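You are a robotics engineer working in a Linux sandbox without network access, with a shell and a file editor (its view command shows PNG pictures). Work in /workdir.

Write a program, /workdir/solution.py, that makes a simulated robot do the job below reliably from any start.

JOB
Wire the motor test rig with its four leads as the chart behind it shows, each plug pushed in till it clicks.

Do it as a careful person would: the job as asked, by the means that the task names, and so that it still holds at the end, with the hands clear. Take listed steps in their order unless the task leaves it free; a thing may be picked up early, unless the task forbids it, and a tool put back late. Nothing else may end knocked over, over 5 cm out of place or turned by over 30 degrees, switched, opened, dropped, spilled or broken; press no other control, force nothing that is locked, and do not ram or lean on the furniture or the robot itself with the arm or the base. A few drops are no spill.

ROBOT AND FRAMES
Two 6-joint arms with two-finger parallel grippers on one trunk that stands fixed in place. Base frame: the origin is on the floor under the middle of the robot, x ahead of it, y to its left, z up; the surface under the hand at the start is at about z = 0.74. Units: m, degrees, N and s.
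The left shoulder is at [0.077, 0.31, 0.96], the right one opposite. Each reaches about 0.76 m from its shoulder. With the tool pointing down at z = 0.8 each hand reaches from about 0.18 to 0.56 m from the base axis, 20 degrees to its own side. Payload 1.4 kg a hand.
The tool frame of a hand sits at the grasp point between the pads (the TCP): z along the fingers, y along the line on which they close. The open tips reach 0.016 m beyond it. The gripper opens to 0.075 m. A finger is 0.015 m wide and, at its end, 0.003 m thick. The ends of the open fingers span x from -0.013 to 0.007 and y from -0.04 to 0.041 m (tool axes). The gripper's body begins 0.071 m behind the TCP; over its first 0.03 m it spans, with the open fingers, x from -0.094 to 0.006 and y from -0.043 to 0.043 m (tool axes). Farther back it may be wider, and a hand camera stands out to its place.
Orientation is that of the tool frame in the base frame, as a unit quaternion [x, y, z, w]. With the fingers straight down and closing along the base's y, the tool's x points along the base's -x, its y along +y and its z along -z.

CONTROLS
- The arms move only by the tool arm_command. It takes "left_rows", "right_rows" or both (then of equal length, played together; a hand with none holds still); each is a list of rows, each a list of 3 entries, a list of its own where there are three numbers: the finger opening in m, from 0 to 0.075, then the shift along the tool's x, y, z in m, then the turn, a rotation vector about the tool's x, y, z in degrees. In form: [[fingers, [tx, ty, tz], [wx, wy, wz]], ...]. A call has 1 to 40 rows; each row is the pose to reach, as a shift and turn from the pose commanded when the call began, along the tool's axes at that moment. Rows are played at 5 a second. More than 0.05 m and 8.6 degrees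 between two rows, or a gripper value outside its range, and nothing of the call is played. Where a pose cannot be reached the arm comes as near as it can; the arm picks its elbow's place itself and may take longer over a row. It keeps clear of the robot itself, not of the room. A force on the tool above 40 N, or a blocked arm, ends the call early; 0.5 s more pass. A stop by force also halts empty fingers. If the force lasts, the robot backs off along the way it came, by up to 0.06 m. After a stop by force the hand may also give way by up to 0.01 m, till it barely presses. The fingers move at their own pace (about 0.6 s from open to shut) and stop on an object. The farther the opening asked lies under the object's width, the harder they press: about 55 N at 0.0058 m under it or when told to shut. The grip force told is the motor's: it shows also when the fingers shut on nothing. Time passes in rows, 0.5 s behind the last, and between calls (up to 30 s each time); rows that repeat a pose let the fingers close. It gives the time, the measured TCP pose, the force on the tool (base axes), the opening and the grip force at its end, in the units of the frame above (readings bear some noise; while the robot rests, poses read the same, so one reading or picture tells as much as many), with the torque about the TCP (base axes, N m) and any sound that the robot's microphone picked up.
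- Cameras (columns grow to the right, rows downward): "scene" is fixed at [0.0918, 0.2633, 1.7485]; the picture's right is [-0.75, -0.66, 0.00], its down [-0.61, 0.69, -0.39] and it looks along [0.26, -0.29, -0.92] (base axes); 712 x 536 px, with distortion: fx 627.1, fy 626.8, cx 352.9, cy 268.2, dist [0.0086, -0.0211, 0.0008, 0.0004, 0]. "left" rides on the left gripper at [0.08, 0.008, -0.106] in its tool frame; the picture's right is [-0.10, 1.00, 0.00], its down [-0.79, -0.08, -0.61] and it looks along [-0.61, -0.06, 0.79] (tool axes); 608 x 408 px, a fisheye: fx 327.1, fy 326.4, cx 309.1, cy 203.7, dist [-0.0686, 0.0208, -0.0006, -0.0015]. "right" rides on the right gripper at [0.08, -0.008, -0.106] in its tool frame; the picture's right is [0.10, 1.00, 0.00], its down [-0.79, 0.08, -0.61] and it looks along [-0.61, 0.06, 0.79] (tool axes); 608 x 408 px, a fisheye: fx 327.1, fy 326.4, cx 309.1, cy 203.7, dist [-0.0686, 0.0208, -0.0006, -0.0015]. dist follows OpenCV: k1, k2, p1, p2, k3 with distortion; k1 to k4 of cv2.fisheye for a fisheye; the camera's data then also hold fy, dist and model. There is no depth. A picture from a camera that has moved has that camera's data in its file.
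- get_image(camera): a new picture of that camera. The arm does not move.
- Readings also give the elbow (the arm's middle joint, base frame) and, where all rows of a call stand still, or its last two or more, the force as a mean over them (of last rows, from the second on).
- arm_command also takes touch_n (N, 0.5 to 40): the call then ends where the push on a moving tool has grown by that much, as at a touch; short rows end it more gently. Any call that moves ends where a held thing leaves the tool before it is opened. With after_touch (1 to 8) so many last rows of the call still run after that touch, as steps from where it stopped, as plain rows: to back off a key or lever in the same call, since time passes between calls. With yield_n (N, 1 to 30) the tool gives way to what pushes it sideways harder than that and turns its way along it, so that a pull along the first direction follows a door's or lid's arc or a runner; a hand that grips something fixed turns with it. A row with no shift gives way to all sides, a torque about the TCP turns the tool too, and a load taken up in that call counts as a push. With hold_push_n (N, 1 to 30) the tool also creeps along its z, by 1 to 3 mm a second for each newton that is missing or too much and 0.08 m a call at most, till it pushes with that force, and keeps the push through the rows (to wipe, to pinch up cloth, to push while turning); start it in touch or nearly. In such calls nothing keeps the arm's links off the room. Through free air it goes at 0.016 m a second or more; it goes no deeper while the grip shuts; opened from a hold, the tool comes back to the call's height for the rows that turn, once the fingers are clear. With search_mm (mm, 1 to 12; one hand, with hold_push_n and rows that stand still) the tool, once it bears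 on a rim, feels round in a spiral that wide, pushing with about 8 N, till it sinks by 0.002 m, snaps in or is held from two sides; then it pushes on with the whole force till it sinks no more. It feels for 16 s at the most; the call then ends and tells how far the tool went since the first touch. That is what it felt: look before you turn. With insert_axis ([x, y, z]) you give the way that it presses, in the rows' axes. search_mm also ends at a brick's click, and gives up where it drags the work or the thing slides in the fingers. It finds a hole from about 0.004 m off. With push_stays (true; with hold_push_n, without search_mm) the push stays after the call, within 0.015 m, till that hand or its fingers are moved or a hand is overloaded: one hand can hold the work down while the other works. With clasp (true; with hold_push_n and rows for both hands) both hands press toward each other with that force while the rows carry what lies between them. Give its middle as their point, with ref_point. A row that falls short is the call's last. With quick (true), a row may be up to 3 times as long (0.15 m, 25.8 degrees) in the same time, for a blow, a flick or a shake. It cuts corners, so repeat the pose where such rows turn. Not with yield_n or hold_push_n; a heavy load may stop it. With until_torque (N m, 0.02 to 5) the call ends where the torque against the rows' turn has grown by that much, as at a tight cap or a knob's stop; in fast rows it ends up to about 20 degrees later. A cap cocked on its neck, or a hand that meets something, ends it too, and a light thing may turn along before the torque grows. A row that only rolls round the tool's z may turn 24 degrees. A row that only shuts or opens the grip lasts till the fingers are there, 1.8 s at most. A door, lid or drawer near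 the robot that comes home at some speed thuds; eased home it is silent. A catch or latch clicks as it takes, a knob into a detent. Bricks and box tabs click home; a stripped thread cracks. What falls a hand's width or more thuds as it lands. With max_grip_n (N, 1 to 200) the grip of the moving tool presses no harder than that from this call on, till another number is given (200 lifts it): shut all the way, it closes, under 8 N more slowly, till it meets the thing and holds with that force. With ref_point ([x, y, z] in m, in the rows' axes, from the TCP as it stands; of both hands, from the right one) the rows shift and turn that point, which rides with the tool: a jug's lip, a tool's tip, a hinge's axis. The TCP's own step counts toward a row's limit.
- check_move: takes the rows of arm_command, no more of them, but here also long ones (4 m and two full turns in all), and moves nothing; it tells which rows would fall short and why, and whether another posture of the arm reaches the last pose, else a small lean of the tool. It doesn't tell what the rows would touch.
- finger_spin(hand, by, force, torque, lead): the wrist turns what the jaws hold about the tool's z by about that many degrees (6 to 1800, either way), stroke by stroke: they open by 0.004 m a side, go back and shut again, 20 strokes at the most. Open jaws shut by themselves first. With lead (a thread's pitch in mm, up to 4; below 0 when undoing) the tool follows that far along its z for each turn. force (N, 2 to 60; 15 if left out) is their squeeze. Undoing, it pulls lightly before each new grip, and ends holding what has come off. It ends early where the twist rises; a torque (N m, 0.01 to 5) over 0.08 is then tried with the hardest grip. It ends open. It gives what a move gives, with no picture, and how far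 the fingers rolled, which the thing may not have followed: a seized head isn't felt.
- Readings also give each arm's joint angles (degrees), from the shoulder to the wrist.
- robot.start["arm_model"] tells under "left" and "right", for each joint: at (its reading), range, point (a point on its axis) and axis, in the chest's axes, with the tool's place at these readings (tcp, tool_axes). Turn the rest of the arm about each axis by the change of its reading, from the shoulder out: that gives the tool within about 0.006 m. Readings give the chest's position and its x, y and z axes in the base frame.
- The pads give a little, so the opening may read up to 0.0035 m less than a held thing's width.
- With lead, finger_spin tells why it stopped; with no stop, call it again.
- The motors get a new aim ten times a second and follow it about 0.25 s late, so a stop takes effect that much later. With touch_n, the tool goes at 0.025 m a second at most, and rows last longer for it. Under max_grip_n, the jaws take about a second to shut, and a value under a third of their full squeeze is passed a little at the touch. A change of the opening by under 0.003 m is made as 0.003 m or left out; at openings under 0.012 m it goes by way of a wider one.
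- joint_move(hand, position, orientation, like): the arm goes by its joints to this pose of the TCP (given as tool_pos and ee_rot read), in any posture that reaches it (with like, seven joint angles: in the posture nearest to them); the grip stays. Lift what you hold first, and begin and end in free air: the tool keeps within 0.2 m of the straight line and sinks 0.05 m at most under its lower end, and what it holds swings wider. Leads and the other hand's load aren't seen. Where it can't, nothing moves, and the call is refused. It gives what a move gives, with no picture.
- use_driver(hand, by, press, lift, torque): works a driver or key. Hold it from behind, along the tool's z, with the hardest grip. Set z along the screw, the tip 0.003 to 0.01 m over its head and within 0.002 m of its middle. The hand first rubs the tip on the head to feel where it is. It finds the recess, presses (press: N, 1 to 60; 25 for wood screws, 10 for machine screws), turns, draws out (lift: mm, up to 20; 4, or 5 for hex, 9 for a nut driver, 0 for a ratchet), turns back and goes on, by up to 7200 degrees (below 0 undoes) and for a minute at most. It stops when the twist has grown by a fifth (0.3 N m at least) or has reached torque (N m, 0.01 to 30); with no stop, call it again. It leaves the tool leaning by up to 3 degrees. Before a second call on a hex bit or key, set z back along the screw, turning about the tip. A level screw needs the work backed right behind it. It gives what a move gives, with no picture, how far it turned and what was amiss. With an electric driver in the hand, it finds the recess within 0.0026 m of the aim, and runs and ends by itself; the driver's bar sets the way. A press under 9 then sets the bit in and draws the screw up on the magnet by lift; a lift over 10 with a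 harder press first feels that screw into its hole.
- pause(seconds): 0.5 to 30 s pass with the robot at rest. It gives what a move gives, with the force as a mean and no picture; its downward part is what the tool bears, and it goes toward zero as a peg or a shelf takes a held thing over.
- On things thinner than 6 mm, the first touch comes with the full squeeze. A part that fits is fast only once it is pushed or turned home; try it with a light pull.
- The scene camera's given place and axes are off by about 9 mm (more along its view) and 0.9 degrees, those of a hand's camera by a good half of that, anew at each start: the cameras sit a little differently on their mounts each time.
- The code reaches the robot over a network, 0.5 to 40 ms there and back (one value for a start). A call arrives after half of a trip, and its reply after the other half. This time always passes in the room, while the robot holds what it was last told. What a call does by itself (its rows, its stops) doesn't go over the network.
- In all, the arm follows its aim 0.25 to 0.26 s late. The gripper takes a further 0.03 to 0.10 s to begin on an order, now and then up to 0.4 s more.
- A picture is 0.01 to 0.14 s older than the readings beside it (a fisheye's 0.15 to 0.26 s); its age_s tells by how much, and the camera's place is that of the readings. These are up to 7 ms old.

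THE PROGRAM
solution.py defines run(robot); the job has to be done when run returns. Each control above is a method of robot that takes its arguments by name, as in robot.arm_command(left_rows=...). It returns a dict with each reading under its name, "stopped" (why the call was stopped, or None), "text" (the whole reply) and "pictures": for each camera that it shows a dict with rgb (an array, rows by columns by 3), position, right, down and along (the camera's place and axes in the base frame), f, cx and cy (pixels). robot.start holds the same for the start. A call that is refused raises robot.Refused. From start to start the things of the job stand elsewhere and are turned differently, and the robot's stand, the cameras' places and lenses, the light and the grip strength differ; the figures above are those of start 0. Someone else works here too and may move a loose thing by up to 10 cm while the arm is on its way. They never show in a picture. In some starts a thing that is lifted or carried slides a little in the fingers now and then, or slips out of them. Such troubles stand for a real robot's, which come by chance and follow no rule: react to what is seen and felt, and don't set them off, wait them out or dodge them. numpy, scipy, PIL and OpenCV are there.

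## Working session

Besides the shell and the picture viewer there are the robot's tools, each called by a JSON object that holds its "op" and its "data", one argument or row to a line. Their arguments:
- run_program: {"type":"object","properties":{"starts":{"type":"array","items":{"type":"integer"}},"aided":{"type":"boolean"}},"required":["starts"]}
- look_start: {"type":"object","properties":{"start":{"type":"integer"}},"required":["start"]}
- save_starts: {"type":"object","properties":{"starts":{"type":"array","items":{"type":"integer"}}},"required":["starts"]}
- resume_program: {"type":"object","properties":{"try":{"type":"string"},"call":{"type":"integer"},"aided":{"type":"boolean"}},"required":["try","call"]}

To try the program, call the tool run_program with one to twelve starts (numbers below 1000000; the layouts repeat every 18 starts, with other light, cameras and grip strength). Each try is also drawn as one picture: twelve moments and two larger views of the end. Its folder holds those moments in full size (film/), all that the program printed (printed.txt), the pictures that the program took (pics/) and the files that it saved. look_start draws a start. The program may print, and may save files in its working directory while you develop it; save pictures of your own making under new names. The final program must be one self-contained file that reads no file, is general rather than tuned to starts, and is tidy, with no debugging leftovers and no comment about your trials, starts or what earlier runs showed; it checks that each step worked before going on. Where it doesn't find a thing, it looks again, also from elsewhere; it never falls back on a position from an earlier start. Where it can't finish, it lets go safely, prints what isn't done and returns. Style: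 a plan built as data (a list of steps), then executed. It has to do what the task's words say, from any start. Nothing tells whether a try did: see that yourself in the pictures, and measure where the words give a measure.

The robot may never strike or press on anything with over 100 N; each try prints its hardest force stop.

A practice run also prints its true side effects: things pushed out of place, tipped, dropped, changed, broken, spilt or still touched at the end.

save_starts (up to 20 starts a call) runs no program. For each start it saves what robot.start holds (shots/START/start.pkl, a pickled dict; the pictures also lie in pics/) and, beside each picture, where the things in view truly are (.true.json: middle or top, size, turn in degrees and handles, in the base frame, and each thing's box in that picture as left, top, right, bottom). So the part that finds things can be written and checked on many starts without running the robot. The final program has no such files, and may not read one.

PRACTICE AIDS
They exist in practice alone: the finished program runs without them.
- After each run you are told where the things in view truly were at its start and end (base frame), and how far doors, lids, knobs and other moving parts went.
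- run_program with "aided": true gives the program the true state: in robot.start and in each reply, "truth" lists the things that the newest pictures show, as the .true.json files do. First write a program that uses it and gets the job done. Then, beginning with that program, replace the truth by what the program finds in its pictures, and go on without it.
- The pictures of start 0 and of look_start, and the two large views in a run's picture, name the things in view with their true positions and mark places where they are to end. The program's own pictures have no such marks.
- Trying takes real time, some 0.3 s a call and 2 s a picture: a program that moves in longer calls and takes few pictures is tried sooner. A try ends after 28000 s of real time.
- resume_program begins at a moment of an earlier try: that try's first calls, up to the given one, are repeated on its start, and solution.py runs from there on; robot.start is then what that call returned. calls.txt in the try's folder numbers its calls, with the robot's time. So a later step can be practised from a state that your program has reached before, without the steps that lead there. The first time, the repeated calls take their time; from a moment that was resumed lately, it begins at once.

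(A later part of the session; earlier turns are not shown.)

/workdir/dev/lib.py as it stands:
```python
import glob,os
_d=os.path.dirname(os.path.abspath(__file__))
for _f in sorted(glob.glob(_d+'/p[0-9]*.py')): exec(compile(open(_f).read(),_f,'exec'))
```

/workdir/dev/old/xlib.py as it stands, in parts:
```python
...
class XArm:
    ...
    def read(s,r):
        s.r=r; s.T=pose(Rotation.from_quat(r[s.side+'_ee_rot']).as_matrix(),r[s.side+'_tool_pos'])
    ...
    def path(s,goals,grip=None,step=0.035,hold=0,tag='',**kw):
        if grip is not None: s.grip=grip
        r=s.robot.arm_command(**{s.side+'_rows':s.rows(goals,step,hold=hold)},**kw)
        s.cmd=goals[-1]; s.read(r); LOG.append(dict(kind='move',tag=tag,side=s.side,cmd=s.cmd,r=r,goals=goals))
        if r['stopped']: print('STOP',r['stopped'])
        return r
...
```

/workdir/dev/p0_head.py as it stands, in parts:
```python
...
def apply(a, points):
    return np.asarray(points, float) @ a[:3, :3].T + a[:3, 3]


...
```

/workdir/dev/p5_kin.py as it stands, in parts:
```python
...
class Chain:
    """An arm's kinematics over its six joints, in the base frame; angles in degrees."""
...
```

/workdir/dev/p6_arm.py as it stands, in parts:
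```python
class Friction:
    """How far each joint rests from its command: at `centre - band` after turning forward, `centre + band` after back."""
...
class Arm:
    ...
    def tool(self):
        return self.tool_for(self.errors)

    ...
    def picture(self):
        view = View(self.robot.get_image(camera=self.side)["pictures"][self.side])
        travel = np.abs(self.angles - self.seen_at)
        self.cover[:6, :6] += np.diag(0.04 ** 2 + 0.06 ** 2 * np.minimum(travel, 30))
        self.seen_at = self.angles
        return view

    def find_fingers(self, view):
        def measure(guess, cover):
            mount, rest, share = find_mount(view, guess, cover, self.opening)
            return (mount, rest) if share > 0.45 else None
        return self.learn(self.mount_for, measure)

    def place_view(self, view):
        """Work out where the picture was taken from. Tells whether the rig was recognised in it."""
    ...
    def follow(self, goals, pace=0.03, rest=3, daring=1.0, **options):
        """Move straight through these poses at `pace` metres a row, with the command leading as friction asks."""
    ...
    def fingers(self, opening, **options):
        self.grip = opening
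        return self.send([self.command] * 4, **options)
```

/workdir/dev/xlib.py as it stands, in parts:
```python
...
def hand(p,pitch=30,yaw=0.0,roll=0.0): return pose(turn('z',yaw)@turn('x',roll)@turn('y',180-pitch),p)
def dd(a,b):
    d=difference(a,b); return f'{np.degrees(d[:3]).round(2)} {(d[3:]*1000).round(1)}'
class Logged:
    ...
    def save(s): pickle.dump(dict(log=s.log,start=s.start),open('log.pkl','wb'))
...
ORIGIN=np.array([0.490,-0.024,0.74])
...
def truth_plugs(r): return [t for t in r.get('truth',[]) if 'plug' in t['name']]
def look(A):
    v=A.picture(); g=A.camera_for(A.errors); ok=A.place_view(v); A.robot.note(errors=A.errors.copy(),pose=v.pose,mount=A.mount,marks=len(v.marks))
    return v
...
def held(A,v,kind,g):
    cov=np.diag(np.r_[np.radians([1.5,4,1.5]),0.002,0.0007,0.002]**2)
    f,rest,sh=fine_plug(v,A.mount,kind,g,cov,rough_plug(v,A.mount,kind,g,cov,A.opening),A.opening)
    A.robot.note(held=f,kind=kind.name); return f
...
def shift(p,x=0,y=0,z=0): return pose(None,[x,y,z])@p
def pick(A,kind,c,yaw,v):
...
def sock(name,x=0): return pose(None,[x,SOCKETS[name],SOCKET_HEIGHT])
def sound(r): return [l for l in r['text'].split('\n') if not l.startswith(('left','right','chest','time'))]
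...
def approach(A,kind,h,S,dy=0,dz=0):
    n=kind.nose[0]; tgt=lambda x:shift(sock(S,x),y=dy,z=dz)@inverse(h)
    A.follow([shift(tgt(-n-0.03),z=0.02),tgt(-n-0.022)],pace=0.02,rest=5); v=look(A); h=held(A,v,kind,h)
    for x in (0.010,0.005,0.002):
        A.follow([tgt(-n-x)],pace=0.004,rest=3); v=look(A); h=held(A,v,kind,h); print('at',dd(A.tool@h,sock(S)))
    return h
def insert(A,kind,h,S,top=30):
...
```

```bash
cd /workdir/dev; cat p3_solids.py p4_plugs.py
```

```text
# ---------------------------------------------------------------- solids and their outlines

class Solid:
    """A convex body: the hull of its corners, grown all round by `rounding`."""

    def __init__(self, corners, rounding=0.0):
        self.corners, self.rounding = np.array(corners, float), rounding
        hull = ConvexHull(self.corners)
        self.planes = np.unique(hull.equations.round(6), axis=0)
        edges = [(np.delete(hull.simplices[face], k), hull.equations[[face, other]])
                 for face, others in enumerate(hull.neighbors) for k, other in enumerate(others)
                 if face < other and hull.equations[face, :3] @ hull.equations[other, :3] < 0.99999]
        self.ends = self.corners[np.array([ends for ends, _ in edges])]
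        self.sides = np.array([sides for _, sides in edges])

    def hides(self, eye, points, margin=0.0):
        """Which points the body, grown by a margin, covers when seen from the eye."""
        height = self.planes[:, :3] @ eye + self.planes[:, 3] - margin - self.rounding
        rate = (points - eye) @ self.planes[:, :3].T
        crossing = -height / np.where(np.abs(rate) < 1e-12, 1e-12, rate)
        return np.where(rate < 0, crossing, 0).max(-1) < np.where(rate >= 0, crossing, 1).min(-1)

    def edges(self, eye, spacing):
        """Points along the edges that show: where, which way the edge runs, and whether it is part of the outline."""
        facing = self.sides[..., :3] @ eye + self.sides[..., 3] > 0
        sharp = (self.sides[:, 0, :3] * self.sides[:, 1, :3]).sum(1) < 0.5
        outline = facing[:, 0] != facing[:, 1]
        rows = []
        for index in np.flatnonzero(outline | facing.all(1) & sharp):
            (a, b), ridge = self.ends[index], unit(self.sides[index, :, :3].sum(0))
            if np.cross(a - eye, b - a) @ ridge < 0:
                a, b = b, a
            out = self.rounding * (unit(np.cross(a - eye, b - a)) if outline[index] else ridge)
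            count = max(1, round(np.linalg.norm(b - a) / spacing))
            rows += [np.r_[a + out + (b - a) * (k + 0.5) / count, unit(b - a), outline[index]] for k in range(count)]
        rows = np.array(rows)
        return rows[:, :3], rows[:, 3:6], rows[:, 6] > 0

    def cover(self, view, place):
        """The body's outline in a picture, as a polygon; `place` is its pose in the camera's axes."""
        along = np.linspace(0, 1, 6)[:, None, None]
        pixels = view.pixels(apply(place, self.ends[:, 0] * along + self.ends[:, 1] * (1 - along)))
        return cv2.convexHull(np.rint(pixels.reshape(-1, 2)).astype(np.int32))


def block(xs, ys, zs, rounding=0.0):
    xs, ys, zs = np.array([xs, ys, zs]) + [rounding, -rounding]
    return Solid([(x, y, z) for x in xs for y in ys for z in zs], rounding)


def rod(sections, rounding=0.0):
    """A round body along x, from its core's radius at several places."""
    angles = np.radians(np.arange(0, 360, 15))
    return Solid([(x, r * np.cos(a), r * np.sin(a)) for x, r in sections for a in angles], rounding)


def edge_normals(view, place, points, tangents):
    """Pixels of edge points, and the edges' outward directions there."""
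    pixels = view.pixels(apply(place, points))
    along = unit(view.pixels(apply(place, points + 1e-4 * tangents)) - pixels)
    return pixels, np.c_[-along[:, 1], along[:, 0]]


def edge_offsets(view, pixels, normals, reach, liking):
    """How far out along its normal each edge really lies, and how clear it is. `liking` rates inner and outer colours."""
    steps = np.arange(-reach - 1.5, reach + 1.6, 0.5)
    profile = sample(view.rgb, pixels[:, None] + normals[:, None] * steps[:, None])
    inner, outer = profile[:, :-6], profile[:, 6:]
    change = outer - inner
    steepness = ((profile[:, 4:-2] - profile[:, 2:-4]) * unit(change)).sum(-1)
    clarity = steepness * liking(inner, outer)
    best = (clarity * np.exp(-0.5 * (steps[3:-3] / reach) ** 2)).argmax(1)
    row = np.arange(len(pixels))
    rises = (np.diff(profile[row[:, None], best[:, None] + np.arange(7)], axis=1) * change[row, best, None]).sum(-1)
    rises = np.maximum(rises, 0) ** 2 + 1e-9
    return steps[3 + best] + rises @ np.arange(-1.25, 1.3, 0.5) / rises.sum(1), clarity[row, best]


def showing_edges(parts, eye, spacing):
    """The edge points of these bodies that none of the others hides, with the number of the body they belong to."""
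    found = []
    for index, part in enumerate(parts):
        points, tangents, outline = part.edges(eye, spacing)
        shows = ~np.any([other.hides(eye, points, 2e-4) for other in parts if other is not part], axis=0)
        found.append((points[shows], tangents[shows], outline[shows], np.full(shows.sum(), index)))
    return [np.concatenate(column) for column in zip(*found)]


# ---------------------------------------------------------------- the hand

# A finger's cross-sections from tip to root, in tool axes with its pad at y = 0: z, the inner and outer y of the
# face toward the camera, and the x and y of the far edge.
FINGER = [(0.016, 0.0, 0.00266, -0.0047, 0.0), (0.002, 0.0, 0.0052, -0.0175, 0.0),
          (-0.011, 0.0009, 0.0075, -0.0294, 0.0009), (-0.049, 0.004, 0.0234, -0.067, 0.004),
          (-0.066, 0.005, 0.0245, -0.085, 0.005)]
FINGER_BACK = 0.0065
RAIL = ((-0.094, 0.007), (-0.038, 0.038), (-0.100, -0.0635))


@lru_cache(64)
def gripper(opening):
    """The pieces of the two fingers at this opening, and the rail they ride on."""
    rings = [np.array([(FINGER_BACK, inner, z), (FINGER_BACK, outer, z), (x, y, z), (x, y + 0.001, z)])
             for z, inner, outer, x, y in FINGER]
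    return [Solid((np.r_[a, b] + [0, opening / 2, 0]) * [1, side, 1])
            for a, b in zip(rings, rings[1:]) for side in (1, -1)] + [block(*RAIL)]


def hand_mask(view, mount, opening):
    mask = np.zeros(view.grey.shape, np.uint8)
    for part in gripper(round(opening, 4)):
        cv2.fillConvexPoly(mask, part.cover(view, inverse(mount)), 1)
    return cv2.dilate(mask, np.ones((3, 3))) > 0


def find_mount(view, guess, cover, opening):
    """The camera's pose in the tool frame, from the outline of the fingers: pose, covariance, share that agrees."""
    points, tangents, outline, _ = showing_edges(gripper(round(opening, 4)), guess[:3, 3], 0.001)
    use = outline & (points[:, 2] > -0.045)
    points, tangents = points[use], tangents[use]
    normals = edge_normals(view, inverse(guess), points, tangents)[1]
    light = np.log(cv2.GaussianBlur(view.grey, (0, 0), 1.5) + 12)

    def costs(shifts):
        pixels = view.project(points[::2] - shifts[:, None], guess)
        inner, outer = sample(light, pixels - 2.5 * normals[::2]), sample(light, pixels + 2.5 * normals[::2])
        return -np.clip(outer - inner, -0.5, 0.5).mean(1)

    def darker_inside(inner, outer):
        return inner.mean(-1) < 0.7 * outer.mean(-1)

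    step = np.r_[0, 0, 0, search(costs, cover[3:, 3:], 0.001, rounds=25)[0]]
    for reach in (4, 2, 2):
        pixels, normals = edge_normals(view, inverse(nudged(guess, step)), points, tangents)
        offsets, clarity = edge_offsets(view, pixels, normals, reach, darker_inside)
        found, weight = pixels + normals * offsets[:, None], (clarity > 6)[:, None] / 1.5

        def misfit(step):
            return ((view.project(points, nudged(guess, step)) - found) * normals).sum(1, keepdims=True) * weight

        step, rest = fit(misfit, step, cover, 0.15 * reach)
    return nudged(guess, step), rest, np.mean((clarity > 6) & (np.abs(offsets) < 1))


# ---------------------------------------------------------------- the plugs
# Plug frame: the origin on the axis where the nose leaves the body, x along the nose, z across the flat side.

@dataclass(frozen=True)
class Kind:
    """A kind of lead: its plugs' tone, the size of their body and nose, and how round the edges of these are."""
    name: str
    tone: tuple
    round: bool
    body: tuple
    nose: tuple
    rounding: tuple


RED = Kind("red", (0.22, -1.10), False, (0.028, 0.0206, 0.0105), (0.010, 0.0178, 0.0075), (0.001, 0.0005))
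BLUE = Kind("blue", (-0.58, 0.56), True, (0.028, 0.012, 0.012), (0.014, 0.0035, 0.0035), (0.001, 0.0015))
BLACK = Kind("black", (0.68, -0.92), False, (0.028, 0.0206, 0.0105), (0.010, 0.0178, 0.006), (0.001, 0.0005))
SLEEVE = 0.008


@lru_cache(None)
def plug_parts(kind):
    """Body, nose and the cord's sleeve."""
    (length, width, height), (nose, nose_width, nose_height), (body_round, nose_round) = kind.body, kind.nose, kind.rounding
    sleeve = rod([(-length, 0.004), (-length - SLEEVE, 0.003)])
    if kind.round:
        return [rod([(x, width / 2 - body_round) for x in (body_round - length, -body_round)], body_round),
                rod([(x, nose_width / 2 - nose_round) for x in (0, nose - nose_round)], nose_round), sleeve]
    return [block((-length, 0), (-width / 2, width / 2), (-height / 2, height / 2), body_round),
            block((-0.002, nose), (-nose_width / 2, nose_width / 2), (-nose_height / 2, nose_height / 2), nose_round), sleeve]


def likeness(rgb, tone):
    return np.exp(-((tones(rgb)[..., :2] - np.float32(tone)) ** 2).sum(-1) / 0.33 ** 2)


def plug_edges(view, camera, kind, place, hand):
    """The edges of a plug that the camera can see. `hand` is None, or the opening of the fingers that hold it."""
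    points, tangents, outline, part = showing_edges(plug_parts(kind), apply(inverse(place), camera[:3, 3]), 0.001)
    pixels = view.project(apply(place, points), camera)
    use = (part < 2) & outline
    if hand is None:
        use &= view.shows(pixels)
    else:
        use &= ~np.any([piece.hides(camera[:3, 3], apply(place, points), -0.0003)
                        for piece in gripper(round(hand, 4))[:4]], axis=0)
    return points[use], tangents[use], outline[use], (part[use] == 1) & kind.round


def rough_plug(view, camera, kind, guess, cover, hand=None):
    """Search round the guess for the pose at which the plug's outline parts its colour from the rest."""
    points, tangents, outline, metal = plug_edges(view, camera, kind, guess, hand)
    points, tangents = points[outline & ~metal], tangents[outline & ~metal]
    if len(points) < 10:
        return guess
    image = cv2.GaussianBlur(likeness(view.rgb, kind.tone), (0, 0), 1.2)
    normals = edge_normals(view, inverse(camera) @ guess, points, tangents)[1]

    def costs(steps):
        turned = np.einsum("nij,pj->npi", Rotation.from_rotvec(steps[:, :3]).as_matrix() @ guess[:3, :3], points)
        pixels = view.project(turned + guess[:3, 3] + steps[:, None, 3:], camera)
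        return (sample(image, pixels + 2 * normals) - sample(image, pixels - 2 * normals)).mean(1)

    return nudged(guess, search(costs, cover, 0.002, 400, 25)[0])


def plug_evidence(view, camera, kind, place, reach, hand):
    """The plug's edge points, the pixels where they are found, the edges' normals and how much each one counts."""
    points, tangents, outline, metal = plug_edges(view, camera, kind, place, hand)
    if not len(points):
        return points, np.zeros((0, 2)), np.zeros((0, 2)), np.zeros(0)
    pixels, normals = edge_normals(view, inverse(camera) @ place, points, tangents)
    density = np.linalg.norm(view.project(apply(place, points + 0.001 * tangents), camera) - pixels, axis=1)

    def liking(inner, outer):
        inside, outside = likeness(inner, kind.tone) ** 0.5, likeness(outer, kind.tone)
        return np.where(metal[:, None], 0, inside * np.where(outline[:, None], 1 - 0.6 * outside, outside))

    offsets, clarity = edge_offsets(view, pixels, normals, reach, liking)
    return points, pixels + normals * offsets[:, None], normals, np.clip(clarity / 8 - 0.3, 0, 1) * np.sqrt(density / 2.5)


def fine_plug(view, camera, kind, guess, cover, place, hand=None):
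    """Refine `place` on the plug's edges: pose, covariance, and the share of the edges that are where they should be."""
    for reach in (4, 2, 2):
        points, found, normals, weight = plug_evidence(view, camera, kind, place, reach, hand)
        if weight.sum() < 5:
            return guess, cover, 0.0

        def errors(step):
            return ((view.project(apply(nudged(guess, step), points), camera) - found) * normals).sum(1, keepdims=True)

        step, rest = fit(lambda step: errors(step) * weight[:, None] / 0.6, difference(place, guess), cover, 0.3 * reach)
        place = nudged(guess, step)
    return place, rest, float(np.mean((weight > 0.15) & (np.abs(errors(step)[:, 0]) < 0.8)))
```

```bash
cd /workdir/dev; cat p5_kin.py p5_zconsts.py p6_arm.py xlib.py show.py
```

```text
# ---------------------------------------------------------------- the arms

class Chain:
    """An arm's kinematics over its six joints, in the base frame; angles in degrees."""

    def __init__(self, model, chest):
        self.moving = [i for i, axis in enumerate(model["axis"]) if np.linalg.norm(axis) > 0.5]
        self.rest = np.array(model["at"])[self.moving]
        self.limits = np.array(model["range"])[self.moving]
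        self.points = apply(chest, model["point"])[self.moving]
        axes = np.array(model["axis"])[self.moving] @ chest[:3, :3].T
        self.axes = axes / np.linalg.norm(axes, axis=1, keepdims=True)
        tool_axes = Rotation.from_matrix(np.array(model["tool_axes"]).T).as_matrix()
        self.tool = chest @ pose(tool_axes, model["tcp"])

    def forward(self, angles):
        """The tool's pose, and how it turns and shifts with each joint (per degree)."""
        frame, axes, points = np.eye(4), [], []
        for point, axis, angle in zip(self.points, self.axes, np.radians(angles - self.rest)):
            axes.append(frame[:3, :3] @ axis)
            points.append(apply(frame, point))
            rotation = rotation_of(axis * angle)
            frame = frame @ pose(rotation, point - rotation @ point)
        tool = frame @ self.tool
        return tool, np.radians(np.c_[axes, np.cross(axes, tool[:3, 3] - points)].T)

    def solve(self, goal, start):
        """Joint angles within their ranges that come nearest to the goal, and whether they reach it."""
        angles, weight = np.array(start, float), np.array([0.2, 0.2, 0.2, 1, 1, 1])
        for _ in range(40):
            tool, slopes = self.forward(angles)
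            error, slopes = difference(goal, tool) * weight, slopes * weight[:, None]
            if np.linalg.norm(error) < 2e-5:
                return angles, True
            step = np.linalg.solve(slopes.T @ slopes + 1e-9 * np.eye(6), slopes.T @ error)
            angles = np.clip(angles + step / max(1, np.abs(step).max() / 15), *self.limits.T)
        return angles, False


BENCH = np.array([0.50, -0.02, 0.74])
JOINT_DOUBT = np.array([1.5, 1.5, 1.5, 2.0, 2.0, 2.0])
RIG_DOUBT = np.r_[np.radians([0.3, 0.3, 1.5]), 0.03, 0.05, 0.004]
MOUNT_DOUBT = spread(0.35, 0.005)

class Friction:
    """How far each joint rests from its command: at `centre - band` after turning forward, `centre + band` after back."""

    def __init__(self):
        self.values = np.c_[np.zeros(6), [0.35, 1.4, 1.1, 0.8, 0.7, 0.85]]
        self.cover = np.array([np.diag([doubt, doubt]) ** 2 for doubt in (0.1, 0.4, 0.3, 0.2, 0.15, 0.15)])

    def lead(self, ways):
        """How far the command has to run ahead of joints that turn these ways."""
        return ways * self.values[:, 1] - self.values[:, 0]

    def learn(self, travel, ways, lead, sliding):
        drift = np.minimum(0.04 * np.sqrt(travel) + 0.03, 0.3) * np.array([0.3, 1, 1, 0.5, 0.4, 0.4])
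        self.cover += drift[:, None, None] ** 2 * np.diag([0.3, 1.0])
        surprise = lead - self.lead(ways)
        for j in np.flatnonzero(sliding | (ways * surprise > 0)):
            slopes = np.array([-1.0, ways[j]])
            gain = self.cover[j] @ slopes / (slopes @ self.cover[j] @ slopes + 0.02 ** 2)
            self.values[j] += gain * surprise[j]
            self.cover[j] -= np.outer(gain, slopes @ self.cover[j])
        self.values[:, 1] = np.clip(self.values[:, 1], 0.1, 3.0)

    def forget_centre(self):
        self.values[:, 0] = 0
        self.cover[:, 0, 0] += 1.0


class Arm:
    """One arm with its camera. Poses are true ones in the rig frame, as far as the pictures have taught them.

    `errors` holds what is being learnt: the joints' offsets, the rig's place and the camera's place on the hand.
    """

    def __init__(self, robot, side):
        self.robot, self.side = robot, side
        start = robot.start
        self.chain = Chain(start["arm_model"][side], pose(np.array(start["chest axes"]).T, start["chest position"]))
        self.read(start)
        self.command, self.grip = self.angles.copy(), self.opening
        self.friction = Friction()
        self.nominal_mount = inverse(self.chain.forward(self.angles)[0]) @ View(start["pictures"][side]).reported
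        self.errors = np.zeros(18)
        self.cover = np.diag(np.r_[JOINT_DOUBT, RIG_DOUBT, np.sqrt(np.diag(MOUNT_DOUBT))] ** 2)
        self.seen_at = self.angles

    def read(self, reply):
        self.reply = reply
        tool = pose(Rotation.from_quat(reply[self.side + "_ee_rot"]).as_matrix(), reply[self.side + "_tool_pos"])
        self.angles = self.chain.solve(tool, np.array(reply[self.side + "_joint angles"])[self.chain.moving])[0]
        self.opening = reply[self.side + "_opening"]
        self.force = np.array(reply[self.side + "_ft_force"])

    def rig(self, errors):
        return nudged(pose(None, BENCH), errors[6:12])

    def tool_for(self, errors):
        return inverse(self.rig(errors)) @ self.chain.forward(self.angles + errors[:6])[0]

    def mount_for(self, errors):
        return nudged(self.nominal_mount, errors[12:])

    def camera_for(self, errors):
        return self.tool_for(errors) @ self.mount_for(errors)

    @property
    def tool(self):
        return self.tool_for(self.errors)

    @property
    def mount(self):
        return self.mount_for(self.errors)

    def angles_for(self, goal, near):
        angles, reached = self.chain.solve(self.rig(self.errors) @ goal, near + self.errors[:6])
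        return angles - self.errors[:6], reached

    def learn(self, predict, measure):
        """Correct the errors by a pose that `measure(guess, covariance)` finds; it gives None where it finds none."""
        guess = predict(self.errors)
        slopes = np.array([difference(predict(self.errors + probe), guess) / 1e-4 for probe in 1e-4 * np.eye(18)]).T
        before = slopes @ self.cover @ slopes.T
        found = measure(guess, before)
        if found is None:
            return False
        gain = self.cover @ slopes.T @ np.linalg.inv(before)
        self.errors = self.errors + gain @ difference(found[0], guess)
        for _ in range(2):
            self.errors += gain @ difference(found[0], predict(self.errors))
        self.cover = self.cover - gain @ (before - found[1]) @ gain.T
        return True

    def picture(self):
        view = View(self.robot.get_image(camera=self.side)["pictures"][self.side])
        travel = np.abs(self.angles - self.seen_at)
        self.cover[:6, :6] += np.diag(0.04 ** 2 + 0.06 ** 2 * np.minimum(travel, 30))
        self.seen_at = self.angles
        return view

    def find_fingers(self, view):
        def measure(guess, cover):
            mount, rest, share = find_mount(view, guess, cover, self.opening)
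            return (mount, rest) if share > 0.45 else None
        return self.learn(self.mount_for, measure)

    def place_view(self, view):
        """Work out where the picture was taken from. Tells whether the rig was recognised in it."""
        def measure(guess, cover):
            camera, rest, view.marks = fine_camera(view, guess, cover, guess)
            if len(view.marks) < 5:
                camera, rest, view.marks = fine_camera(view, guess, cover, rough_camera(view, guess, cover))
            return (camera, rest) if len(view.marks) >= 3 else None

        view.free &= ~hand_mask(view, self.mount, self.opening)
        recognised = self.learn(self.camera_for, measure)
        view.pose = self.camera_for(self.errors)
        return recognised

    def send(self, commands, **options):
        """Play joint commands as rows, cut short enough for the robot. Tells whether they ran to their end."""
        origin, rows, last = inverse(self.chain.forward(self.command)[0]), [], self.command
        for command in commands:
            step = difference(self.chain.forward(command)[0], self.chain.forward(last)[0])
            count = int(max(np.linalg.norm(step[3:]) / 0.04, np.degrees(np.linalg.norm(step[:3])) / 7)) + 1
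            for part in np.arange(1, count + 1) / count:
                shift = origin @ self.chain.forward(last + part * (command - last))[0]
                rows.append([self.grip, shift[:3, 3].tolist(),
                             Rotation.from_matrix(shift[:3, :3]).as_rotvec(degrees=True).tolist()])
            last = command
        self.read(self.robot.arm_command(**{self.side + "_rows": rows}, **options))
        if self.reply["stopped"]:
            self.command = self.angles.copy()
            self.friction.forget_centre()
            return False
        self.command = last
        return True

    def follow(self, goals, pace=0.03, rest=3, daring=1.0, **options):
        """Move straight through these poses at `pace` metres a row, with the command leading as friction asks."""
        track, here = [self.angles], self.tool
        for goal in goals:
            step = difference(goal, here)
            count = int(max(np.linalg.norm(step[3:]) / pace, np.degrees(np.linalg.norm(step[:3])) / 6)) + 1
            for part in np.arange(1, count + 1) / count:
                track.append(self.angles_for(nudged(here, part * step), track[-1])[0])
            here = goal
        track = np.array(track)
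        lead, ways, turned_at, commands = self.command - self.angles, np.zeros(6), self.angles, []
        for before, after in zip(track, track[1:]):
            new_ways = np.where(np.abs(after - before) > 0.02, np.sign(after - before), ways)
            turned_at, ways = np.where(new_ways != ways, before, turned_at), new_ways
            wanted = self.friction.lead(ways)
            lead = np.where(ways != 0, wanted - (1 - daring) * np.clip(wanted - lead, -2, 2) / 2, lead)
            commands.append(after + lead)
        done = self.send(commands + commands[-1:] * rest, **options)
        if done:
            self.friction.learn(np.abs(self.angles - track[0]), ways, self.command - self.angles,
                                ways * (self.angles - turned_at) > 0.1)
        return done

    def settle(self, goal, within=0.0005, tries=3):
        """Top up a move till the hand rests at the goal."""
        for _ in range(tries):
            step = difference(goal, self.tool)
            if np.linalg.norm(step[3:]) < within and np.degrees(np.linalg.norm(step[:3])) < 1500 * within:
                return True
            self.follow([goal], rest=2, daring=0.85)
        return False

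    def fingers(self, opening, **options):
        self.grip = opening
        return self.send([self.command] * 4, **options)


from lib import *
import pickle,time
np.set_printoptions(linewidth=200,suppress=True)
def hand(p,pitch=30,yaw=0.0,roll=0.0): return pose(turn('z',yaw)@turn('x',roll)@turn('y',180-pitch),p)
def dd(a,b):
    d=difference(a,b); return f'{np.degrees(d[:3]).round(2)} {(d[3:]*1000).round(1)}'
class Logged:
    def __init__(s,robot): s.robot=robot; s.start=robot.start; s.Refused=robot.Refused; s.log=[]; s.last=robot.start; s.tag=''
    def __getattr__(s,name):
        def call(**kw):
            r=getattr(s.robot,name)(**kw); s.log.append(dict(name=name,kw=kw,r=r,state=s.last,tag=s.tag))
            if 'time' in r: s.last=r
            return r
        return call
    def note(s,**kw): s.log[-1].update(kw)
    def save(s): pickle.dump(dict(log=s.log,start=s.start),open('log.pkl','wb'))
def overlay(v,camera,kind,place,hand=None,size=100,z=4):
    c=v.project(apply(place,[-0.01,0,0]),camera)
    im=cv2.resize(cv2.getRectSubPix(np.clip(v.rgb,0,255).astype(np.uint8),(size,size),tuple(c)),None,fx=z,fy=z,interpolation=cv2.INTER_CUBIC)
    p=plug_edges(v,camera,kind,place,hand)[0]
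    for u in v.project(apply(place,p),camera): 
        u=np.rint((u-c+(size-1)/2+0.5)*z-0.5).astype(int)
        if (u>=0).all() and (u<size*z-1).all(): im[u[1]:u[1]+2,u[0]:u[0]+2]=(255,0,255)
    return np.ascontiguousarray(im[::-1,::-1,::-1])
def sheet(T,n,name='/workdir/view/a.png'):
    T=list(T)
    while len(T)%n: T.append(T[0]*0)
    cv2.imwrite(name,np.vstack([np.hstack(T[k:k+n]) for k in range(0,len(T),n)]))
ORIGIN=np.array([0.490,-0.024,0.74])
LYING=np.diag(np.r_[np.radians([0.5,0.5,5]),0.004,0.004,0.0005]**2)
def truth_plugs(r): return [t for t in r.get('truth',[]) if 'plug' in t['name']]
def look(A):
    v=A.picture(); g=A.camera_for(A.errors); ok=A.place_view(v); A.robot.note(errors=A.errors.copy(),pose=v.pose,mount=A.mount,marks=len(v.marks))
    return v
def lying(v,kind,g,cov=LYING):
    f,rest,sh=fine_plug(v,v.pose,kind,g,cov,rough_plug(v,v.pose,kind,g,cov)); print('   plug',dd(f,g),round(sh,2)); return f
def held(A,v,kind,g):
    cov=np.diag(np.r_[np.radians([1.5,4,1.5]),0.002,0.0007,0.002]**2)
    f,rest,sh=fine_plug(v,A.mount,kind,g,cov,rough_plug(v,A.mount,kind,g,cov,A.opening),A.opening)
    A.robot.note(held=f,kind=kind.name); return f
def grasp_of(kind,pitch=35): return hand([-0.0235,0,0.0182-kind.body[2]/2],pitch)
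def shift(p,x=0,y=0,z=0): return pose(None,[x,y,z])@p
def pick(A,kind,c,yaw,v):
    c=np.array(c)-ORIGIN; c[2]=kind.body[2]/2
    p=lying(v,kind,pose(turn('z',yaw),c)@pose(None,[0.011,0,0])); G=grasp_of(kind)
    A.grip=0.04; A.follow([shift(p@G,z=0.03)],rest=5); v=look(A); p=lying(v,kind,p)
    A.follow([shift(p@G,z=0.003)],pace=0.008,rest=4); print('down',dd(A.tool,p@G),A.force); v=look(A); p=lying(v,kind,p)
    A.settle(p@G); print('settled',dd(A.tool,p@G),A.force); v=look(A)
    h=inverse(A.tool)@p; A.fingers(0.0); A.fingers(0.0); print('grip',A.opening,A.reply[A.side+'_gripper_force']); v=look(A); h=held(A,v,kind,h)
    A.follow([shift(A.tool,z=0.05)],pace=0.015,rest=4); v=look(A); h=held(A,v,kind,h)
    return h
def sock(name,x=0): return pose(None,[x,SOCKETS[name],SOCKET_HEIGHT])
def sound(r): return [l for l in r['text'].split('\n') if not l.startswith(('left','right','chest','time'))]
KP=np.radians([80,80,80,10,10,10])
def press(A,goal,F,point,rows=3):
    q=A.angles_for(goal,A.angles)[0]; q2=A.angles_for(shift(goal,x=0.002),q)[0]
    T,J=A.chain.forward(q+A.errors[:6]); J=np.degrees(J); Rr=A.rig(A.errors)[:3,:3]
    f=Rr@np.array([F,0,0]); m=np.cross(T[:3,:3]@point,f)
    tau=J.T@np.r_[m,f]
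    ways=np.clip((q2-q)/0.05,-1,1)
    c=q+A.friction.lead(ways)+tau/KP
    return A.send([A.command+(c-A.command)*k for k in (0.5,1)]+[c]*rows)
def approach(A,kind,h,S,dy=0,dz=0):
    n=kind.nose[0]; tgt=lambda x:shift(sock(S,x),y=dy,z=dz)@inverse(h)
    A.follow([shift(tgt(-n-0.03),z=0.02),tgt(-n-0.022)],pace=0.02,rest=5); v=look(A); h=held(A,v,kind,h)
    for x in (0.010,0.005,0.002):
        A.follow([tgt(-n-x)],pace=0.004,rest=3); v=look(A); h=held(A,v,kind,h); print('at',dd(A.tool@h,sock(S)))
    return h
def insert(A,kind,h,S,top=30):
    for F in range(0,top+1,3):
        x=min((A.tool@h)[0,3]+0.003,0)
        press(A,sock(S,x)@inverse(h),F,h[:3,3]); 
        v=A.picture(); A.place_view(v); A.robot.note(mount=A.mount); h2=held(A,v,kind,h); print('F',F,A.force,sound(A.reply),dd(A.tool@h2,sock(S)))
        if A.reply['stopped'] or 'click' in A.reply['text']: break
    press(A,A.tool,0,h[:3,3]); print('eased',A.force,dd(A.tool@h2,sock(S)))
    A.fingers(0.035); v=look(A)
    A.follow([shift(A.tool,x=-0.01,z=0.06)],rest=4); return look(A)
import sys
from xlib import *
run=sys.argv[1]; D=pickle.load(open(glob.glob(f'../runs/{run}_*/log.pkl')[0],'rb'))
P=[e for e in D['log'] if e['name']=='get_image']
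idx=eval(sys.argv[2]) if len(sys.argv)>2 else range(len(P)); full=len(sys.argv)>3 and sys.argv[3]=='full'
T=[]
for i in idx:
    e=P[i]; h=e['kw']['camera']; v=View(e['r']['pictures'][h])
    if full: im=np.ascontiguousarray(v.rgb.astype(np.uint8)[::-1,::-1,::-1]) if h!='scene' else cv2.resize(v.rgb.astype(np.uint8)[...,::-1],(608,408))
    elif 'held' in e:
        kind={k.name:k for k in(RED,BLUE,BLACK)}[e['kind']]; im=overlay(v,e['mount'],kind,e['held'],e['state'][h+'_opening'],size=130,z=3)
    else: im=np.ascontiguousarray(cv2.resize(v.rgb.astype(np.uint8)[110:240,250:380],None,fx=3,fy=3,interpolation=cv2.INTER_CUBIC)[::-1,::-1,::-1])
    cv2.putText(im,f"{i} {e.get('tag','')}",(5,20),0,0.6,(255,255,255),2); T.append(im)
sheet(T,3 if full else 4)
```

View /workdir/start0/pics/000_scene.png

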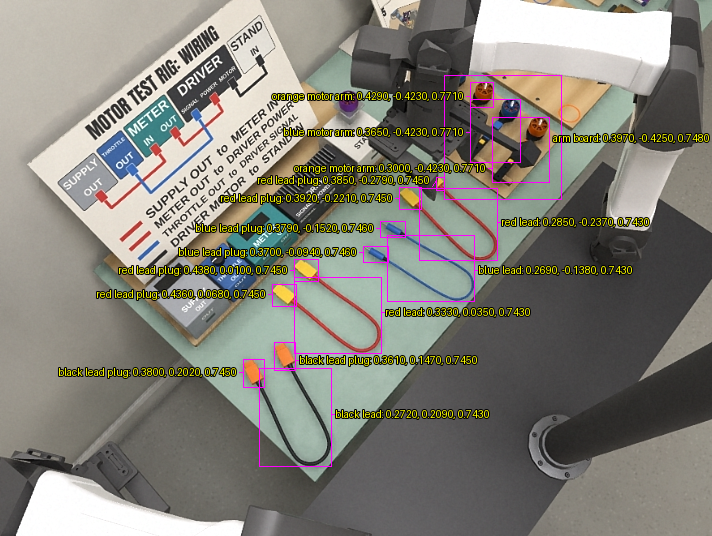

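```bash
cd /workdir; cat runs/007_start0/printed.txt; cat runs/007_start0/calls.txt | head -80; cat dev/t20.py dev/t21.py
```

```text
True True
   plug [ 0.02 -0.16  0.23] [-0.7 -1.5  0.1] 0.64
   plug [ 0.03 -0.36 -0.21] [-0.8  0.2 -0.3] 0.39
down [ 0.29 -0.4  -0.21] [3.  0.7 5. ] [1.1 0.2 4.4]
   plug [ 0.04 -0.32  0.36] [ 0.   0.2 -0.2] 0.47
settled [ 0.07  0.16 -0.03] [-0.1 -0.8 -0.2] [-0.7 -0.8  2.5]
grip 0.0103 55.1
at [-0.02 -0.9   0.19] [-25.7  -0.1   3.3]
at [ 0.05 -0.08 -0.48] [-19.   -0.4   0.8]
at [-0.53  1.07  0.33] [-19.3  -0.6  -2. ]
F 0 [-6.3 -3.4  1.5] [] [-0.59  1.19  0.31] [-19.6  -0.5  -1.9]
F 3 [-7.  -2.6  2. ] [] [-0.58  1.14  0.26] [-19.6  -0.5  -1.9]
F 6 [-9.8 -1.5  1.7] [] [-0.54  1.14  0.34] [-19.3  -0.5  -2.1]
F 9 [-17.   -3.9   1.8] [] [-0.6   1.1   0.35] [-19.2  -0.4  -2.1]
F 12 [-18.9  -2.7   1.5] [] [-0.51  0.97  0.32] [-19.3  -0.5  -2. ]
F 15 [-21.2  -2.4   1.5] [] [-0.55  1.25  0.3 ] [-19.4  -0.4  -2.1]
F 18 [-23.4  -1.8   1.4] [] [-0.57  1.04  0.33] [-19.   -0.4  -2.2]
F 21 [-27.8  -5.1   0.7] [] [-0.54  0.94  0.26] [-19.   -0.6  -2.3]
F 24 [ 0.5  1.1 -1.1] ['stops so far: 1', 'stopped in row 5 (right hand): the arm was blocked; the commanded pose is now the measured one'] [-0.48  1.45  0.55] [-20.3  -0.5  -2.1]
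eased [-8.9 -3.6  1.8] [-0.81  2.03  0.44] [-21.7  -2.5  -4.6]
   plug [0.02 0.23 0.11] [ 0.2  0.4 -0.1] 0.58
   plug [ 0.26  0.15 -0.34] [ 0.2 -0.1 -1.3] 0.55
down [ 0.06 -0.08  0.08] [2.  1.5 3. ] [-0.2 -0.3  3.5]
   plug [-0.11 -0.39 -0.32] [-1.   0.6 -0.5] 0.52
settled [ 0.06 -0.12  0.31] [0.4 1.7 0.1] [ 1.8 -1.2 -0.9]
grip 0.0198 55.0
at [ 0.25  0.21 -0.15] [-22.5  -2.8   0.1]
at [ 0.09 -0.04  0.11] [-18.5  -0.5   0.6]
at [-0.1   0.07 -0.09] [-15.4  -0.8  -1.4]
F 0 [-7.9 -4.   1.3] ['stops so far: 1'] [-0.31  0.54  0.15] [-14.7  -0.7  -1.4]
F 3 [-10.9  -3.2   2.4] ['stops so far: 1'] [-0.59  0.73  0.34] [-14.5  -0.9  -1.4]
F 6 [-13.   -3.2   1.9] ['stops so far: 1'] [-0.79  0.75  0.38] [-14.6  -0.8  -1.3]
F 9 [-15.2  -3.    2.1] ['stops so far: 1'] [-0.77  0.67  0.46] [-14.6  -0.8  -1.4]
F 12 [-18.5  -2.1   1.1] ['stops so far: 1'] [-0.81  0.72  0.57] [-14.5  -0.8  -1.4]
F 15 [-22.2  -2.4   2.1] ['stops so far: 1'] [-0.86  0.7   0.61] [-14.4  -0.9  -1.4]
F 18 [-25.9  -3.3   2.2] ['stops so far: 1'] [-0.67  0.68  0.5 ] [-14.3  -0.8  -1.4]
F 21 [ 0.3  1.2 -0.1] ['stops so far: 2', 'stopped in row 5 (right hand): the arm was blocked; the commanded pose is now the measured one'] [-0.61  1.07  0.59] [-15.2  -1.   -1.4]
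eased [-8.5 -3.5  1.7] [-0.79  1.55  0.77] [-16.2  -1.7  -2.5]
1 2.7 s arm_command
2 2.8 s get_image
3 5.6 s arm_command
4 5.7 s get_image
5 8.2 s arm_command
6 8.2 s get_image
7 9.8 s arm_command
8 10.9 s arm_command
9 12.0 s arm_command
10 12.0 s get_image
11 13.9 s arm_command
12 15.2 s arm_command
13 15.2 s get_image
14 17.8 s arm_command
15 17.8 s get_image
16 20.8 s arm_command
17 20.8 s get_image
18 23.0 s arm_command
19 23.0 s get_image
20 24.6 s arm_command
21 24.7 s get_image
22 26.1 s arm_command
23 26.1 s get_image
24 27.7 s arm_command
25 27.7 s get_image
26 29.3 s arm_command
27 29.3 s get_image
28 30.9 s arm_command
29 30.9 s get_image
30 32.5 s arm_command
31 32.5 s get_image
32 34.2 s arm_command
33 34.2 s get_image
34 35.8 s arm_command
35 35.8 s get_image
36 37.4 s arm_command
37 37.4 s get_image
38 39.0 s arm_command
39 39.0 s get_image
40 41.1 s arm_command
41 41.2 s get_image
42 43.2 s arm_command
43 45.1 s arm_command
44 45.1 s get_image
45 47.3 s arm_command
46 47.3 s get_image
47 50.5 s arm_command
48 50.5 s get_image
49 53.3 s arm_command
50 53.3 s get_image
51 55.5 s arm_command
52 55.6 s get_image
53 56.8 s arm_command
54 57.9 s arm_command
55 59.0 s arm_command
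56 59.0 s get_image
57 60.6 s arm_command
58 61.9 s arm_command
59 61.9 s get_image
60 64.2 s arm_command
61 64.2 s get_image
62 67.6 s arm_command
63 67.6 s get_image
64 70.0 s arm_command
65 70.0 s get_image
66 71.7 s arm_command
67 71.7 s get_image
68 73.3 s arm_command
69 73.3 s get_image
70 74.9 s arm_command
71 74.9 s get_image
72 76.5 s arm_command
73 76.6 s get_image
74 78.2 s arm_command
75 78.2 s get_image
76 79.8 s arm_command
77 79.8 s get_image
78 81.5 s arm_command
79 81.5 s get_image
80 83.1 s arm_command
from xlib import *
import sys
for run in ('006','007'):
  D=pickle.load(open(glob.glob(f'../runs/{run}_*/log.pkl')[0],'rb'))
  class R: start=D['start']
  A=Arm(R,'right'); P=[e for e in D['log'] if e['name']=='get_image']
  for i,e in enumerate(P):
    A.read(e['state']); R.get_image=lambda camera:e['r']; v=A.picture()
    if i==0: A.find_fingers(v)
    A.place_view(v)
    if 'held' in e:
        kind={k.name:k for k in(RED,BLUE,BLACK)}[e['kind']]; g=A.mount@inverse(e['mount'])@e['held']
        cov=np.diag(np.r_[np.radians([1.5,4,1.5]),0.006,0.0007,0.006]**2)
        f,rest,sh=fine_plug(v,A.mount,kind,g,cov,rough_plug(v,A.mount,kind,g,cov,A.opening),A.opening)
        p=A.tool@f; c=apply(p,[(kind.nose[0]-0.036)/2,0,0])+ORIGIN
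        t=min(truth_plugs(e['r']) or truth_plugs(e['state']),key=lambda t:np.linalg.norm(t['centre']-c))
        if i%2: print(run,i,kind.name,len(v.marks),dd(p,sock('DRIVER SIGNAL' if kind.round else 'DRIVER POWER')),'est-true',((c-t['centre'])*1000).round(1),t['yaw'],t['tilt'],round(sh,2),(f[:3,3]*1000).round(1))
from xlib import *
D=pickle.load(open('../runs/007_start0/log.pkl','rb'))
class R: start=D['start']
A=Arm(R,'right'); P=[e for e in D['log'] if e['name']=='get_image']; T=[]
for i,e in enumerate(P):
    A.read(e['state']); R.get_image=lambda camera:e['r']; v=A.picture()
    if i==0: A.find_fingers(v)
    A.place_view(v)
    if i in (4,5,12,25,26,33):
        kind={k.name:k for k in(RED,BLUE,BLACK)}[e['kind']]; g=A.mount@inverse(e['mount'])@e['held']
        c=apply(A.tool@g,[(kind.nose[0]-0.036)/2,0,0])+ORIGIN
        t=min(truth_plugs(e['r']) or truth_plugs(e['state']),key=lambda t:np.linalg.norm(t['centre']-c))
        p=A.tool@g; p[0,3]+=t['centre'][0]-c[0]
        cov=np.diag(np.r_[np.radians([1.5,3,1.5]),0.00005,0.002,0.002]**2)
        f,rest,sh=fine_plug(v,A.mount,kind,inverse(A.tool)@p,np.kron(np.eye(2),A.tool[:3,:3].T)@cov@np.kron(np.eye(2),A.tool[:3,:3]),g,A.opening)
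        print(i,t['centre'],(apply(A.tool@f,[(kind.nose[0]-0.036)/2,0,0])+ORIGIN).round(4),sh,(f[:3,3]*1000).round(1),dd(A.tool@f,sock('DRIVER SIGNAL' if kind.round else 'DRIVER POWER')))
        v.rgb=255*(v.rgb/170)**0.7
        T.append(overlay(v,A.mount,kind,f,A.opening,size=84,z=7))
sheet(T,3)
```

```bash
cd /workdir; python - <<'E'
import pickle,json
D=pickle.load(open('runs/007_start0/log.pkl','rb'))
for t in D['start'].get('truth',[]): print(t)
print(D['log'][24]['r']['text'])
E
cat >> dev/xlib.py <<'E'
def keep(name,robot,**kw):
    st={k:({a:b for a,b in v.__dict__.items() if a not in('robot','reply')} if isinstance(v,Arm) else v) for k,v in kw.items()}
    pickle.dump(st,open(f'/workdir/dev/state_{name}.pkl','wb')); print('kept',name,'after call',len(robot.log))
def restore(name,robot):
    st=pickle.load(open(f'/workdir/dev/state_{name}.pkl','rb'))
    for k,v in st.items():
        if isinstance(v,dict) and 'chain' in v:
            A=Arm.__new__(Arm); A.__dict__.update(v); A.robot=robot; st[k]=A
    return st
def true_near(r,c):
    T=truth_plugs(r)
    if not T: return None
    t=min(T,key=lambda t:np.linalg.norm(np.array(t['centre'])-ORIGIN-c)); return ((np.array(t['centre'])-ORIGIN-c)*1000).round(1),t['yaw'],t.get('tilt')
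E
grep -n "class Chain" -r dev/*.py; python - <<'E'
import sys; sys.path.insert(0,'/workdir/dev')
from xlib import *
print(Chain.__module__, pickle.dumps(Friction())[:40])
E
```

```text
{'name': 'red lead', 'centre': [0.333, 0.035, 0.743], 'corners': [[0.414, 0.067, 0.745], [0.271, 0.054, 0.743], [0.273, 0.01, 0.743], [0.417, 0.009, 0.745]], 'top_z': 0.745}
{'name': 'red lead plug', 'centre': [0.436, 0.068, 0.745], 'size': [0.021, 0.011, 0.046], 'yaw': -87.0, 'tilt': 90, 'foot_top_z': [0.74, 0.751]}
{'name': 'red lead plug', 'centre': [0.438, 0.01, 0.745], 'size': [0.021, 0.011, 0.046], 'yaw': -87.0, 'tilt': 90, 'foot_top_z': [0.74, 0.751]}
{'name': 'red lead', 'centre': [0.285, -0.237, 0.743], 'corners': [[0.228, -0.207, 0.743], [0.222, -0.251, 0.743], [0.363, -0.276, 0.745], [0.37, -0.218, 0.745]], 'top_z': 0.745}
{'name': 'red lead plug', 'centre': [0.392, -0.221, 0.745], 'size': [0.021, 0.011, 0.046], 'yaw': -97.0, 'tilt': 90, 'foot_top_z': [0.74, 0.751]}
{'name': 'red lead plug', 'centre': [0.385, -0.279, 0.745], 'size': [0.021, 0.011, 0.046], 'yaw': -97.0, 'tilt': 90, 'foot_top_z': [0.74, 0.751]}
{'name': 'blue lead', 'centre': [0.269, -0.138, 0.743], 'corners': [[0.347, -0.098, 0.746], [0.204, -0.128, 0.742], [0.209, -0.167, 0.742], [0.355, -0.155, 0.746]], 'top_z': 0.746}
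{'name': 'blue lead plug', 'centre': [0.37, -0.094, 0.746], 'size': [0.012, 0.012, 0.05], 'yaw': -82.0, 'tilt': 90, 'foot_top_z': [0.74, 0.752]}
{'name': 'blue lead plug', 'centre': [0.379, -0.152, 0.746], 'size': [0.012, 0.012, 0.05], 'yaw': -82.0, 'tilt': 90, 'foot_top_z': [0.74, 0.752]}
{'name': 'black lead', 'centre': [0.272, 0.209, 0.743], 'corners': [[0.222, 0.251, 0.743], [0.207, 0.209, 0.743], [0.34, 0.155, 0.745], [0.359, 0.209, 0.745]], 'top_z': 0.745}
{'name': 'black lead plug', 'centre': [0.38, 0.202, 0.745], 'size': [0.021, 0.011, 0.046], 'yaw': -110.0, 'tilt': 90, 'foot_top_z': [0.74, 0.751]}
{'name': 'black lead plug', 'centre': [0.361, 0.147, 0.745], 'size': [0.021, 0.011, 0.046], 'yaw': -109.0, 'tilt': 90, 'foot_top_z': [0.74, 0.751]}
{'name': 'arm board', 'centre': [0.397, -0.425, 0.748], 'size': [0.18, 0.27, 0.017], 'yaw': -90.0, 'tilt': 0, 'foot_top_z': [0.74, 0.757]}
{'name': 'orange motor arm', 'centre': [0.3, -0.423, 0.771], 'size': [0.153, 0.034, 0.051], 'yaw': -88.0, 'tilt': 0, 'foot_top_z': [0.746, 0.797]}
{'name': 'blue motor arm', 'centre': [0.365, -0.423, 0.771], 'size': [0.153, 0.034, 0.051], 'yaw': -89.0, 'tilt': 0, 'foot_top_z': [0.746, 0.797]}
{'name': 'orange motor arm', 'centre': [0.429, -0.423, 0.771], 'size': [0.153, 0.034, 0.051], 'yaw': -91.0, 'tilt': 0, 'foot_top_z': [0.746, 0.797]}
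taken
dev/p5_kin.py:3:class Chain:
lib b'\x80\x04\x95\xf9\x01\x00\x00\x00\x00\x00\x00\x8c\x03lib\x94\x8c\x08Friction\x94\x93\x94)\x81\x94}\x94(\x8c\x06va'
```

```bash
cd /workdir; cat > solution.py <<'E'
import sys; sys.path.insert(0,'/workdir/dev')
from xlib import *
def run(robot):
    robot=Logged(robot)
    try: work(robot)
    finally: robot.save()
def builtin(A,kind,h,S,F,mm=4):
    ax=(A.tool[:3,:3].T@[1,0,0]).tolist()
    row=[A.grip,[0,0,0],[0,0,0]]
    r=A.robot.arm_command(**{A.side+'_rows':[row]*10},hold_push_n=F,search_mm=mm,insert_axis=ax); A.read(r)
    print('builtin',r['time'],A.force,sound(r),dd(A.tool@h,sock(S)))
    v=look(A); h2=held(A,v,kind,h); print('  ->',dd(A.tool@h2,sock(S)),true_near(A.robot.log[-1]['r'],apply(sock(S),[(kind.nose[0]-0.036)/2,0,0])))
def work(robot):
    A=Arm(robot,'right')
    A.grip=0.04; A.follow([hand([-0.16,-0.15,0.18],8)],rest=6)
    v=A.picture(); print(A.find_fingers(v),A.place_view(v))
    for kind,c,yaw,S in((RED,[0.392,-0.221,0.745],-7,'DRIVER POWER'),(BLUE,[0.37,-0.094,0.746],8,'DRIVER SIGNAL')):
        h=pick(A,kind,c,yaw,v); h=approach(A,kind,h,S); keep(kind.name,robot,A=A,h=h)
        builtin(A,kind,h,S,20)
        A.command=A.angles.copy(); A.fingers(0.035); v=look(A)
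        A.follow([shift(A.tool,x=-0.01,z=0.06)],rest=4); look(A)
        A.follow([hand([-0.16,-0.1,0.18],8)],rest=6); v=look(A)
E
```

```text
(no output)
```

{"op": "run_program", "data": {
  "starts": [0],
  "aided": true
}}

```text
start 0: the program ran to its end; ended at 105 s after 60 calls; force stops 0; side effects: none; picture: runs/009_start0/film.png
truly, at the start (base frame, m): red lead middle [0.333, 0.035, 0.743]; red lead plug middle [0.436, 0.068, 0.745], turned -87.0 degrees; red lead plug middle [0.438, 0.01, 0.745], turned -87.0 degrees; red lead middle [0.285, -0.237, 0.743]; red lead plug middle [0.392, -0.221, 0.745], turned -97.0 degrees; red lead plug middle [0.385, -0.279, 0.745], turned -97.0 degrees; blue lead middle [0.269, -0.138, 0.743]; blue lead plug middle [0.37, -0.094, 0.746], turned -82.0 degrees; blue lead plug middle [0.379, -0.152, 0.746], turned -82.0 degrees; black lead middle [0.272, 0.209, 0.743]; black lead plug middle [0.38, 0.202, 0.745], turned -110.0 degrees; black lead plug middle [0.361, 0.147, 0.745], turned -109.0 degrees; arm board middle [0.397, -0.425, 0.748], turned -90.0 degrees; orange motor arm middle [0.3, -0.423, 0.771], turned -88.0 degrees; blue motor arm middle [0.365, -0.423, 0.771], turned -89.0 degrees; orange motor arm middle [0.429, -0.423, 0.771], turned -91.0 degrees
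truly, at the end (base frame, m): red lead middle [0.333, 0.035, 0.743]; red lead plug middle [0.436, 0.068, 0.745], turned -87.0 degrees; red lead plug middle [0.438, 0.01, 0.745], turned -87.0 degrees; red lead middle [0.344, -0.13, 0.745]; red lead plug middle [0.462, -0.133, 0.745], turned -107.0 degrees; red lead plug middle [0.399, -0.234, 0.745], turned -136.0 degrees; blue lead middle [0.333, -0.075, 0.743]; blue lead plug middle [0.461, -0.053, 0.746], turned -95.0 degrees; blue lead plug middle [0.388, -0.187, 0.746], turned -134.0 degrees; black lead middle [0.272, 0.209, 0.743]; black lead plug middle [0.38, 0.202, 0.745], turned -110.0 degrees; black lead plug middle [0.361, 0.147, 0.745], turned -109.0 degrees; arm board middle [0.397, -0.425, 0.748], turned -90.0 degrees; orange motor arm middle [0.3, -0.423, 0.771], turned -88.0 degrees; blue motor arm middle [0.365, -0.423, 0.771], turned -89.0 degrees; orange motor arm middle [0.429, -0.423, 0.771], turned -91.0 degrees
True True
   plug [-0.08  0.13 -0.67] [ 2.3 -0.1 -0.2] 0.88
   plug [-0.05 -0.    0.13] [-0.4 -0.  -0.1] 0.84
down [ 0.05 -0.15  0.21] [ 2.6 -0.4  5.1] [0.2 1.4 4.5]
   plug [ 0.03 -0.02  0.05] [-0.1  0.1  0. ] 0.77
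settled [ 0.07  0.07 -0.17] [ 0.4 -1.2  0.3] [ 2.3  1.4 -5.2]
grip 0.0198 55.7
at [0.07 0.09 0.38] [-23.4   2.1   2.3]
at [-0.2   0.05 -0.41] [-15.5  -0.2   0.7]
at [-0.11  0.8   0.01] [-14.3   0.   -2.3]
kept red after call 23
builtin 43.7 [-17.4  -2.6   4.8] ['the right tool went since the first touch: [0.0029, -0.0004, 0.0]'] [-2.5  15.83  3.15] [-11.5  -0.3 -12.6]
  -> [-2.26 16.36  3.42] [-13.9   0.8 -13.4] (array([-10. ,   1. , -11.7]), -86.0, 73)
   plug [ 0.    0.   -1.26] [ 0.7 -0.6 -0. ] 0.36
   plug [0. 0. 0.] [0. 0. 0.] 0.0
down [ 1.31 -9.27 -0.13] [60.5 19.3 -1.7] [4.4 1.4 0.4]
   plug [ 0.01 -0.02  4.16] [-1.3  1.9 -0.3] 0.17
settled [ 0.58 -4.21 -0.38] [19.5  9.8 -0.5] [ 6.8  3.5 -3.1]
grip 0.0106 55.2
at [-2.36  0.52 -1.49] [-36.8  -8.5  10.8]
at [-0.39 -1.53  0.17] [-26.9  -5.1  10.3]
at [-0.7  -4.35  1.37] [-26.8  -3.8  12.2]
kept blue after call 52
builtin 98.0 [-21.7  -5.2  10. ] ['the right tool went since the first touch: [-0.0013, -0.0002, 0.0007]'] [-1.9   7.76  4.05] [-26.5  -5.2  14.1]
  -> [-1.55  4.69  4.71] [-34.1  -3.3  12.5] (array([-18. ,   0. ,  23.3]), -80.0, 69)
```

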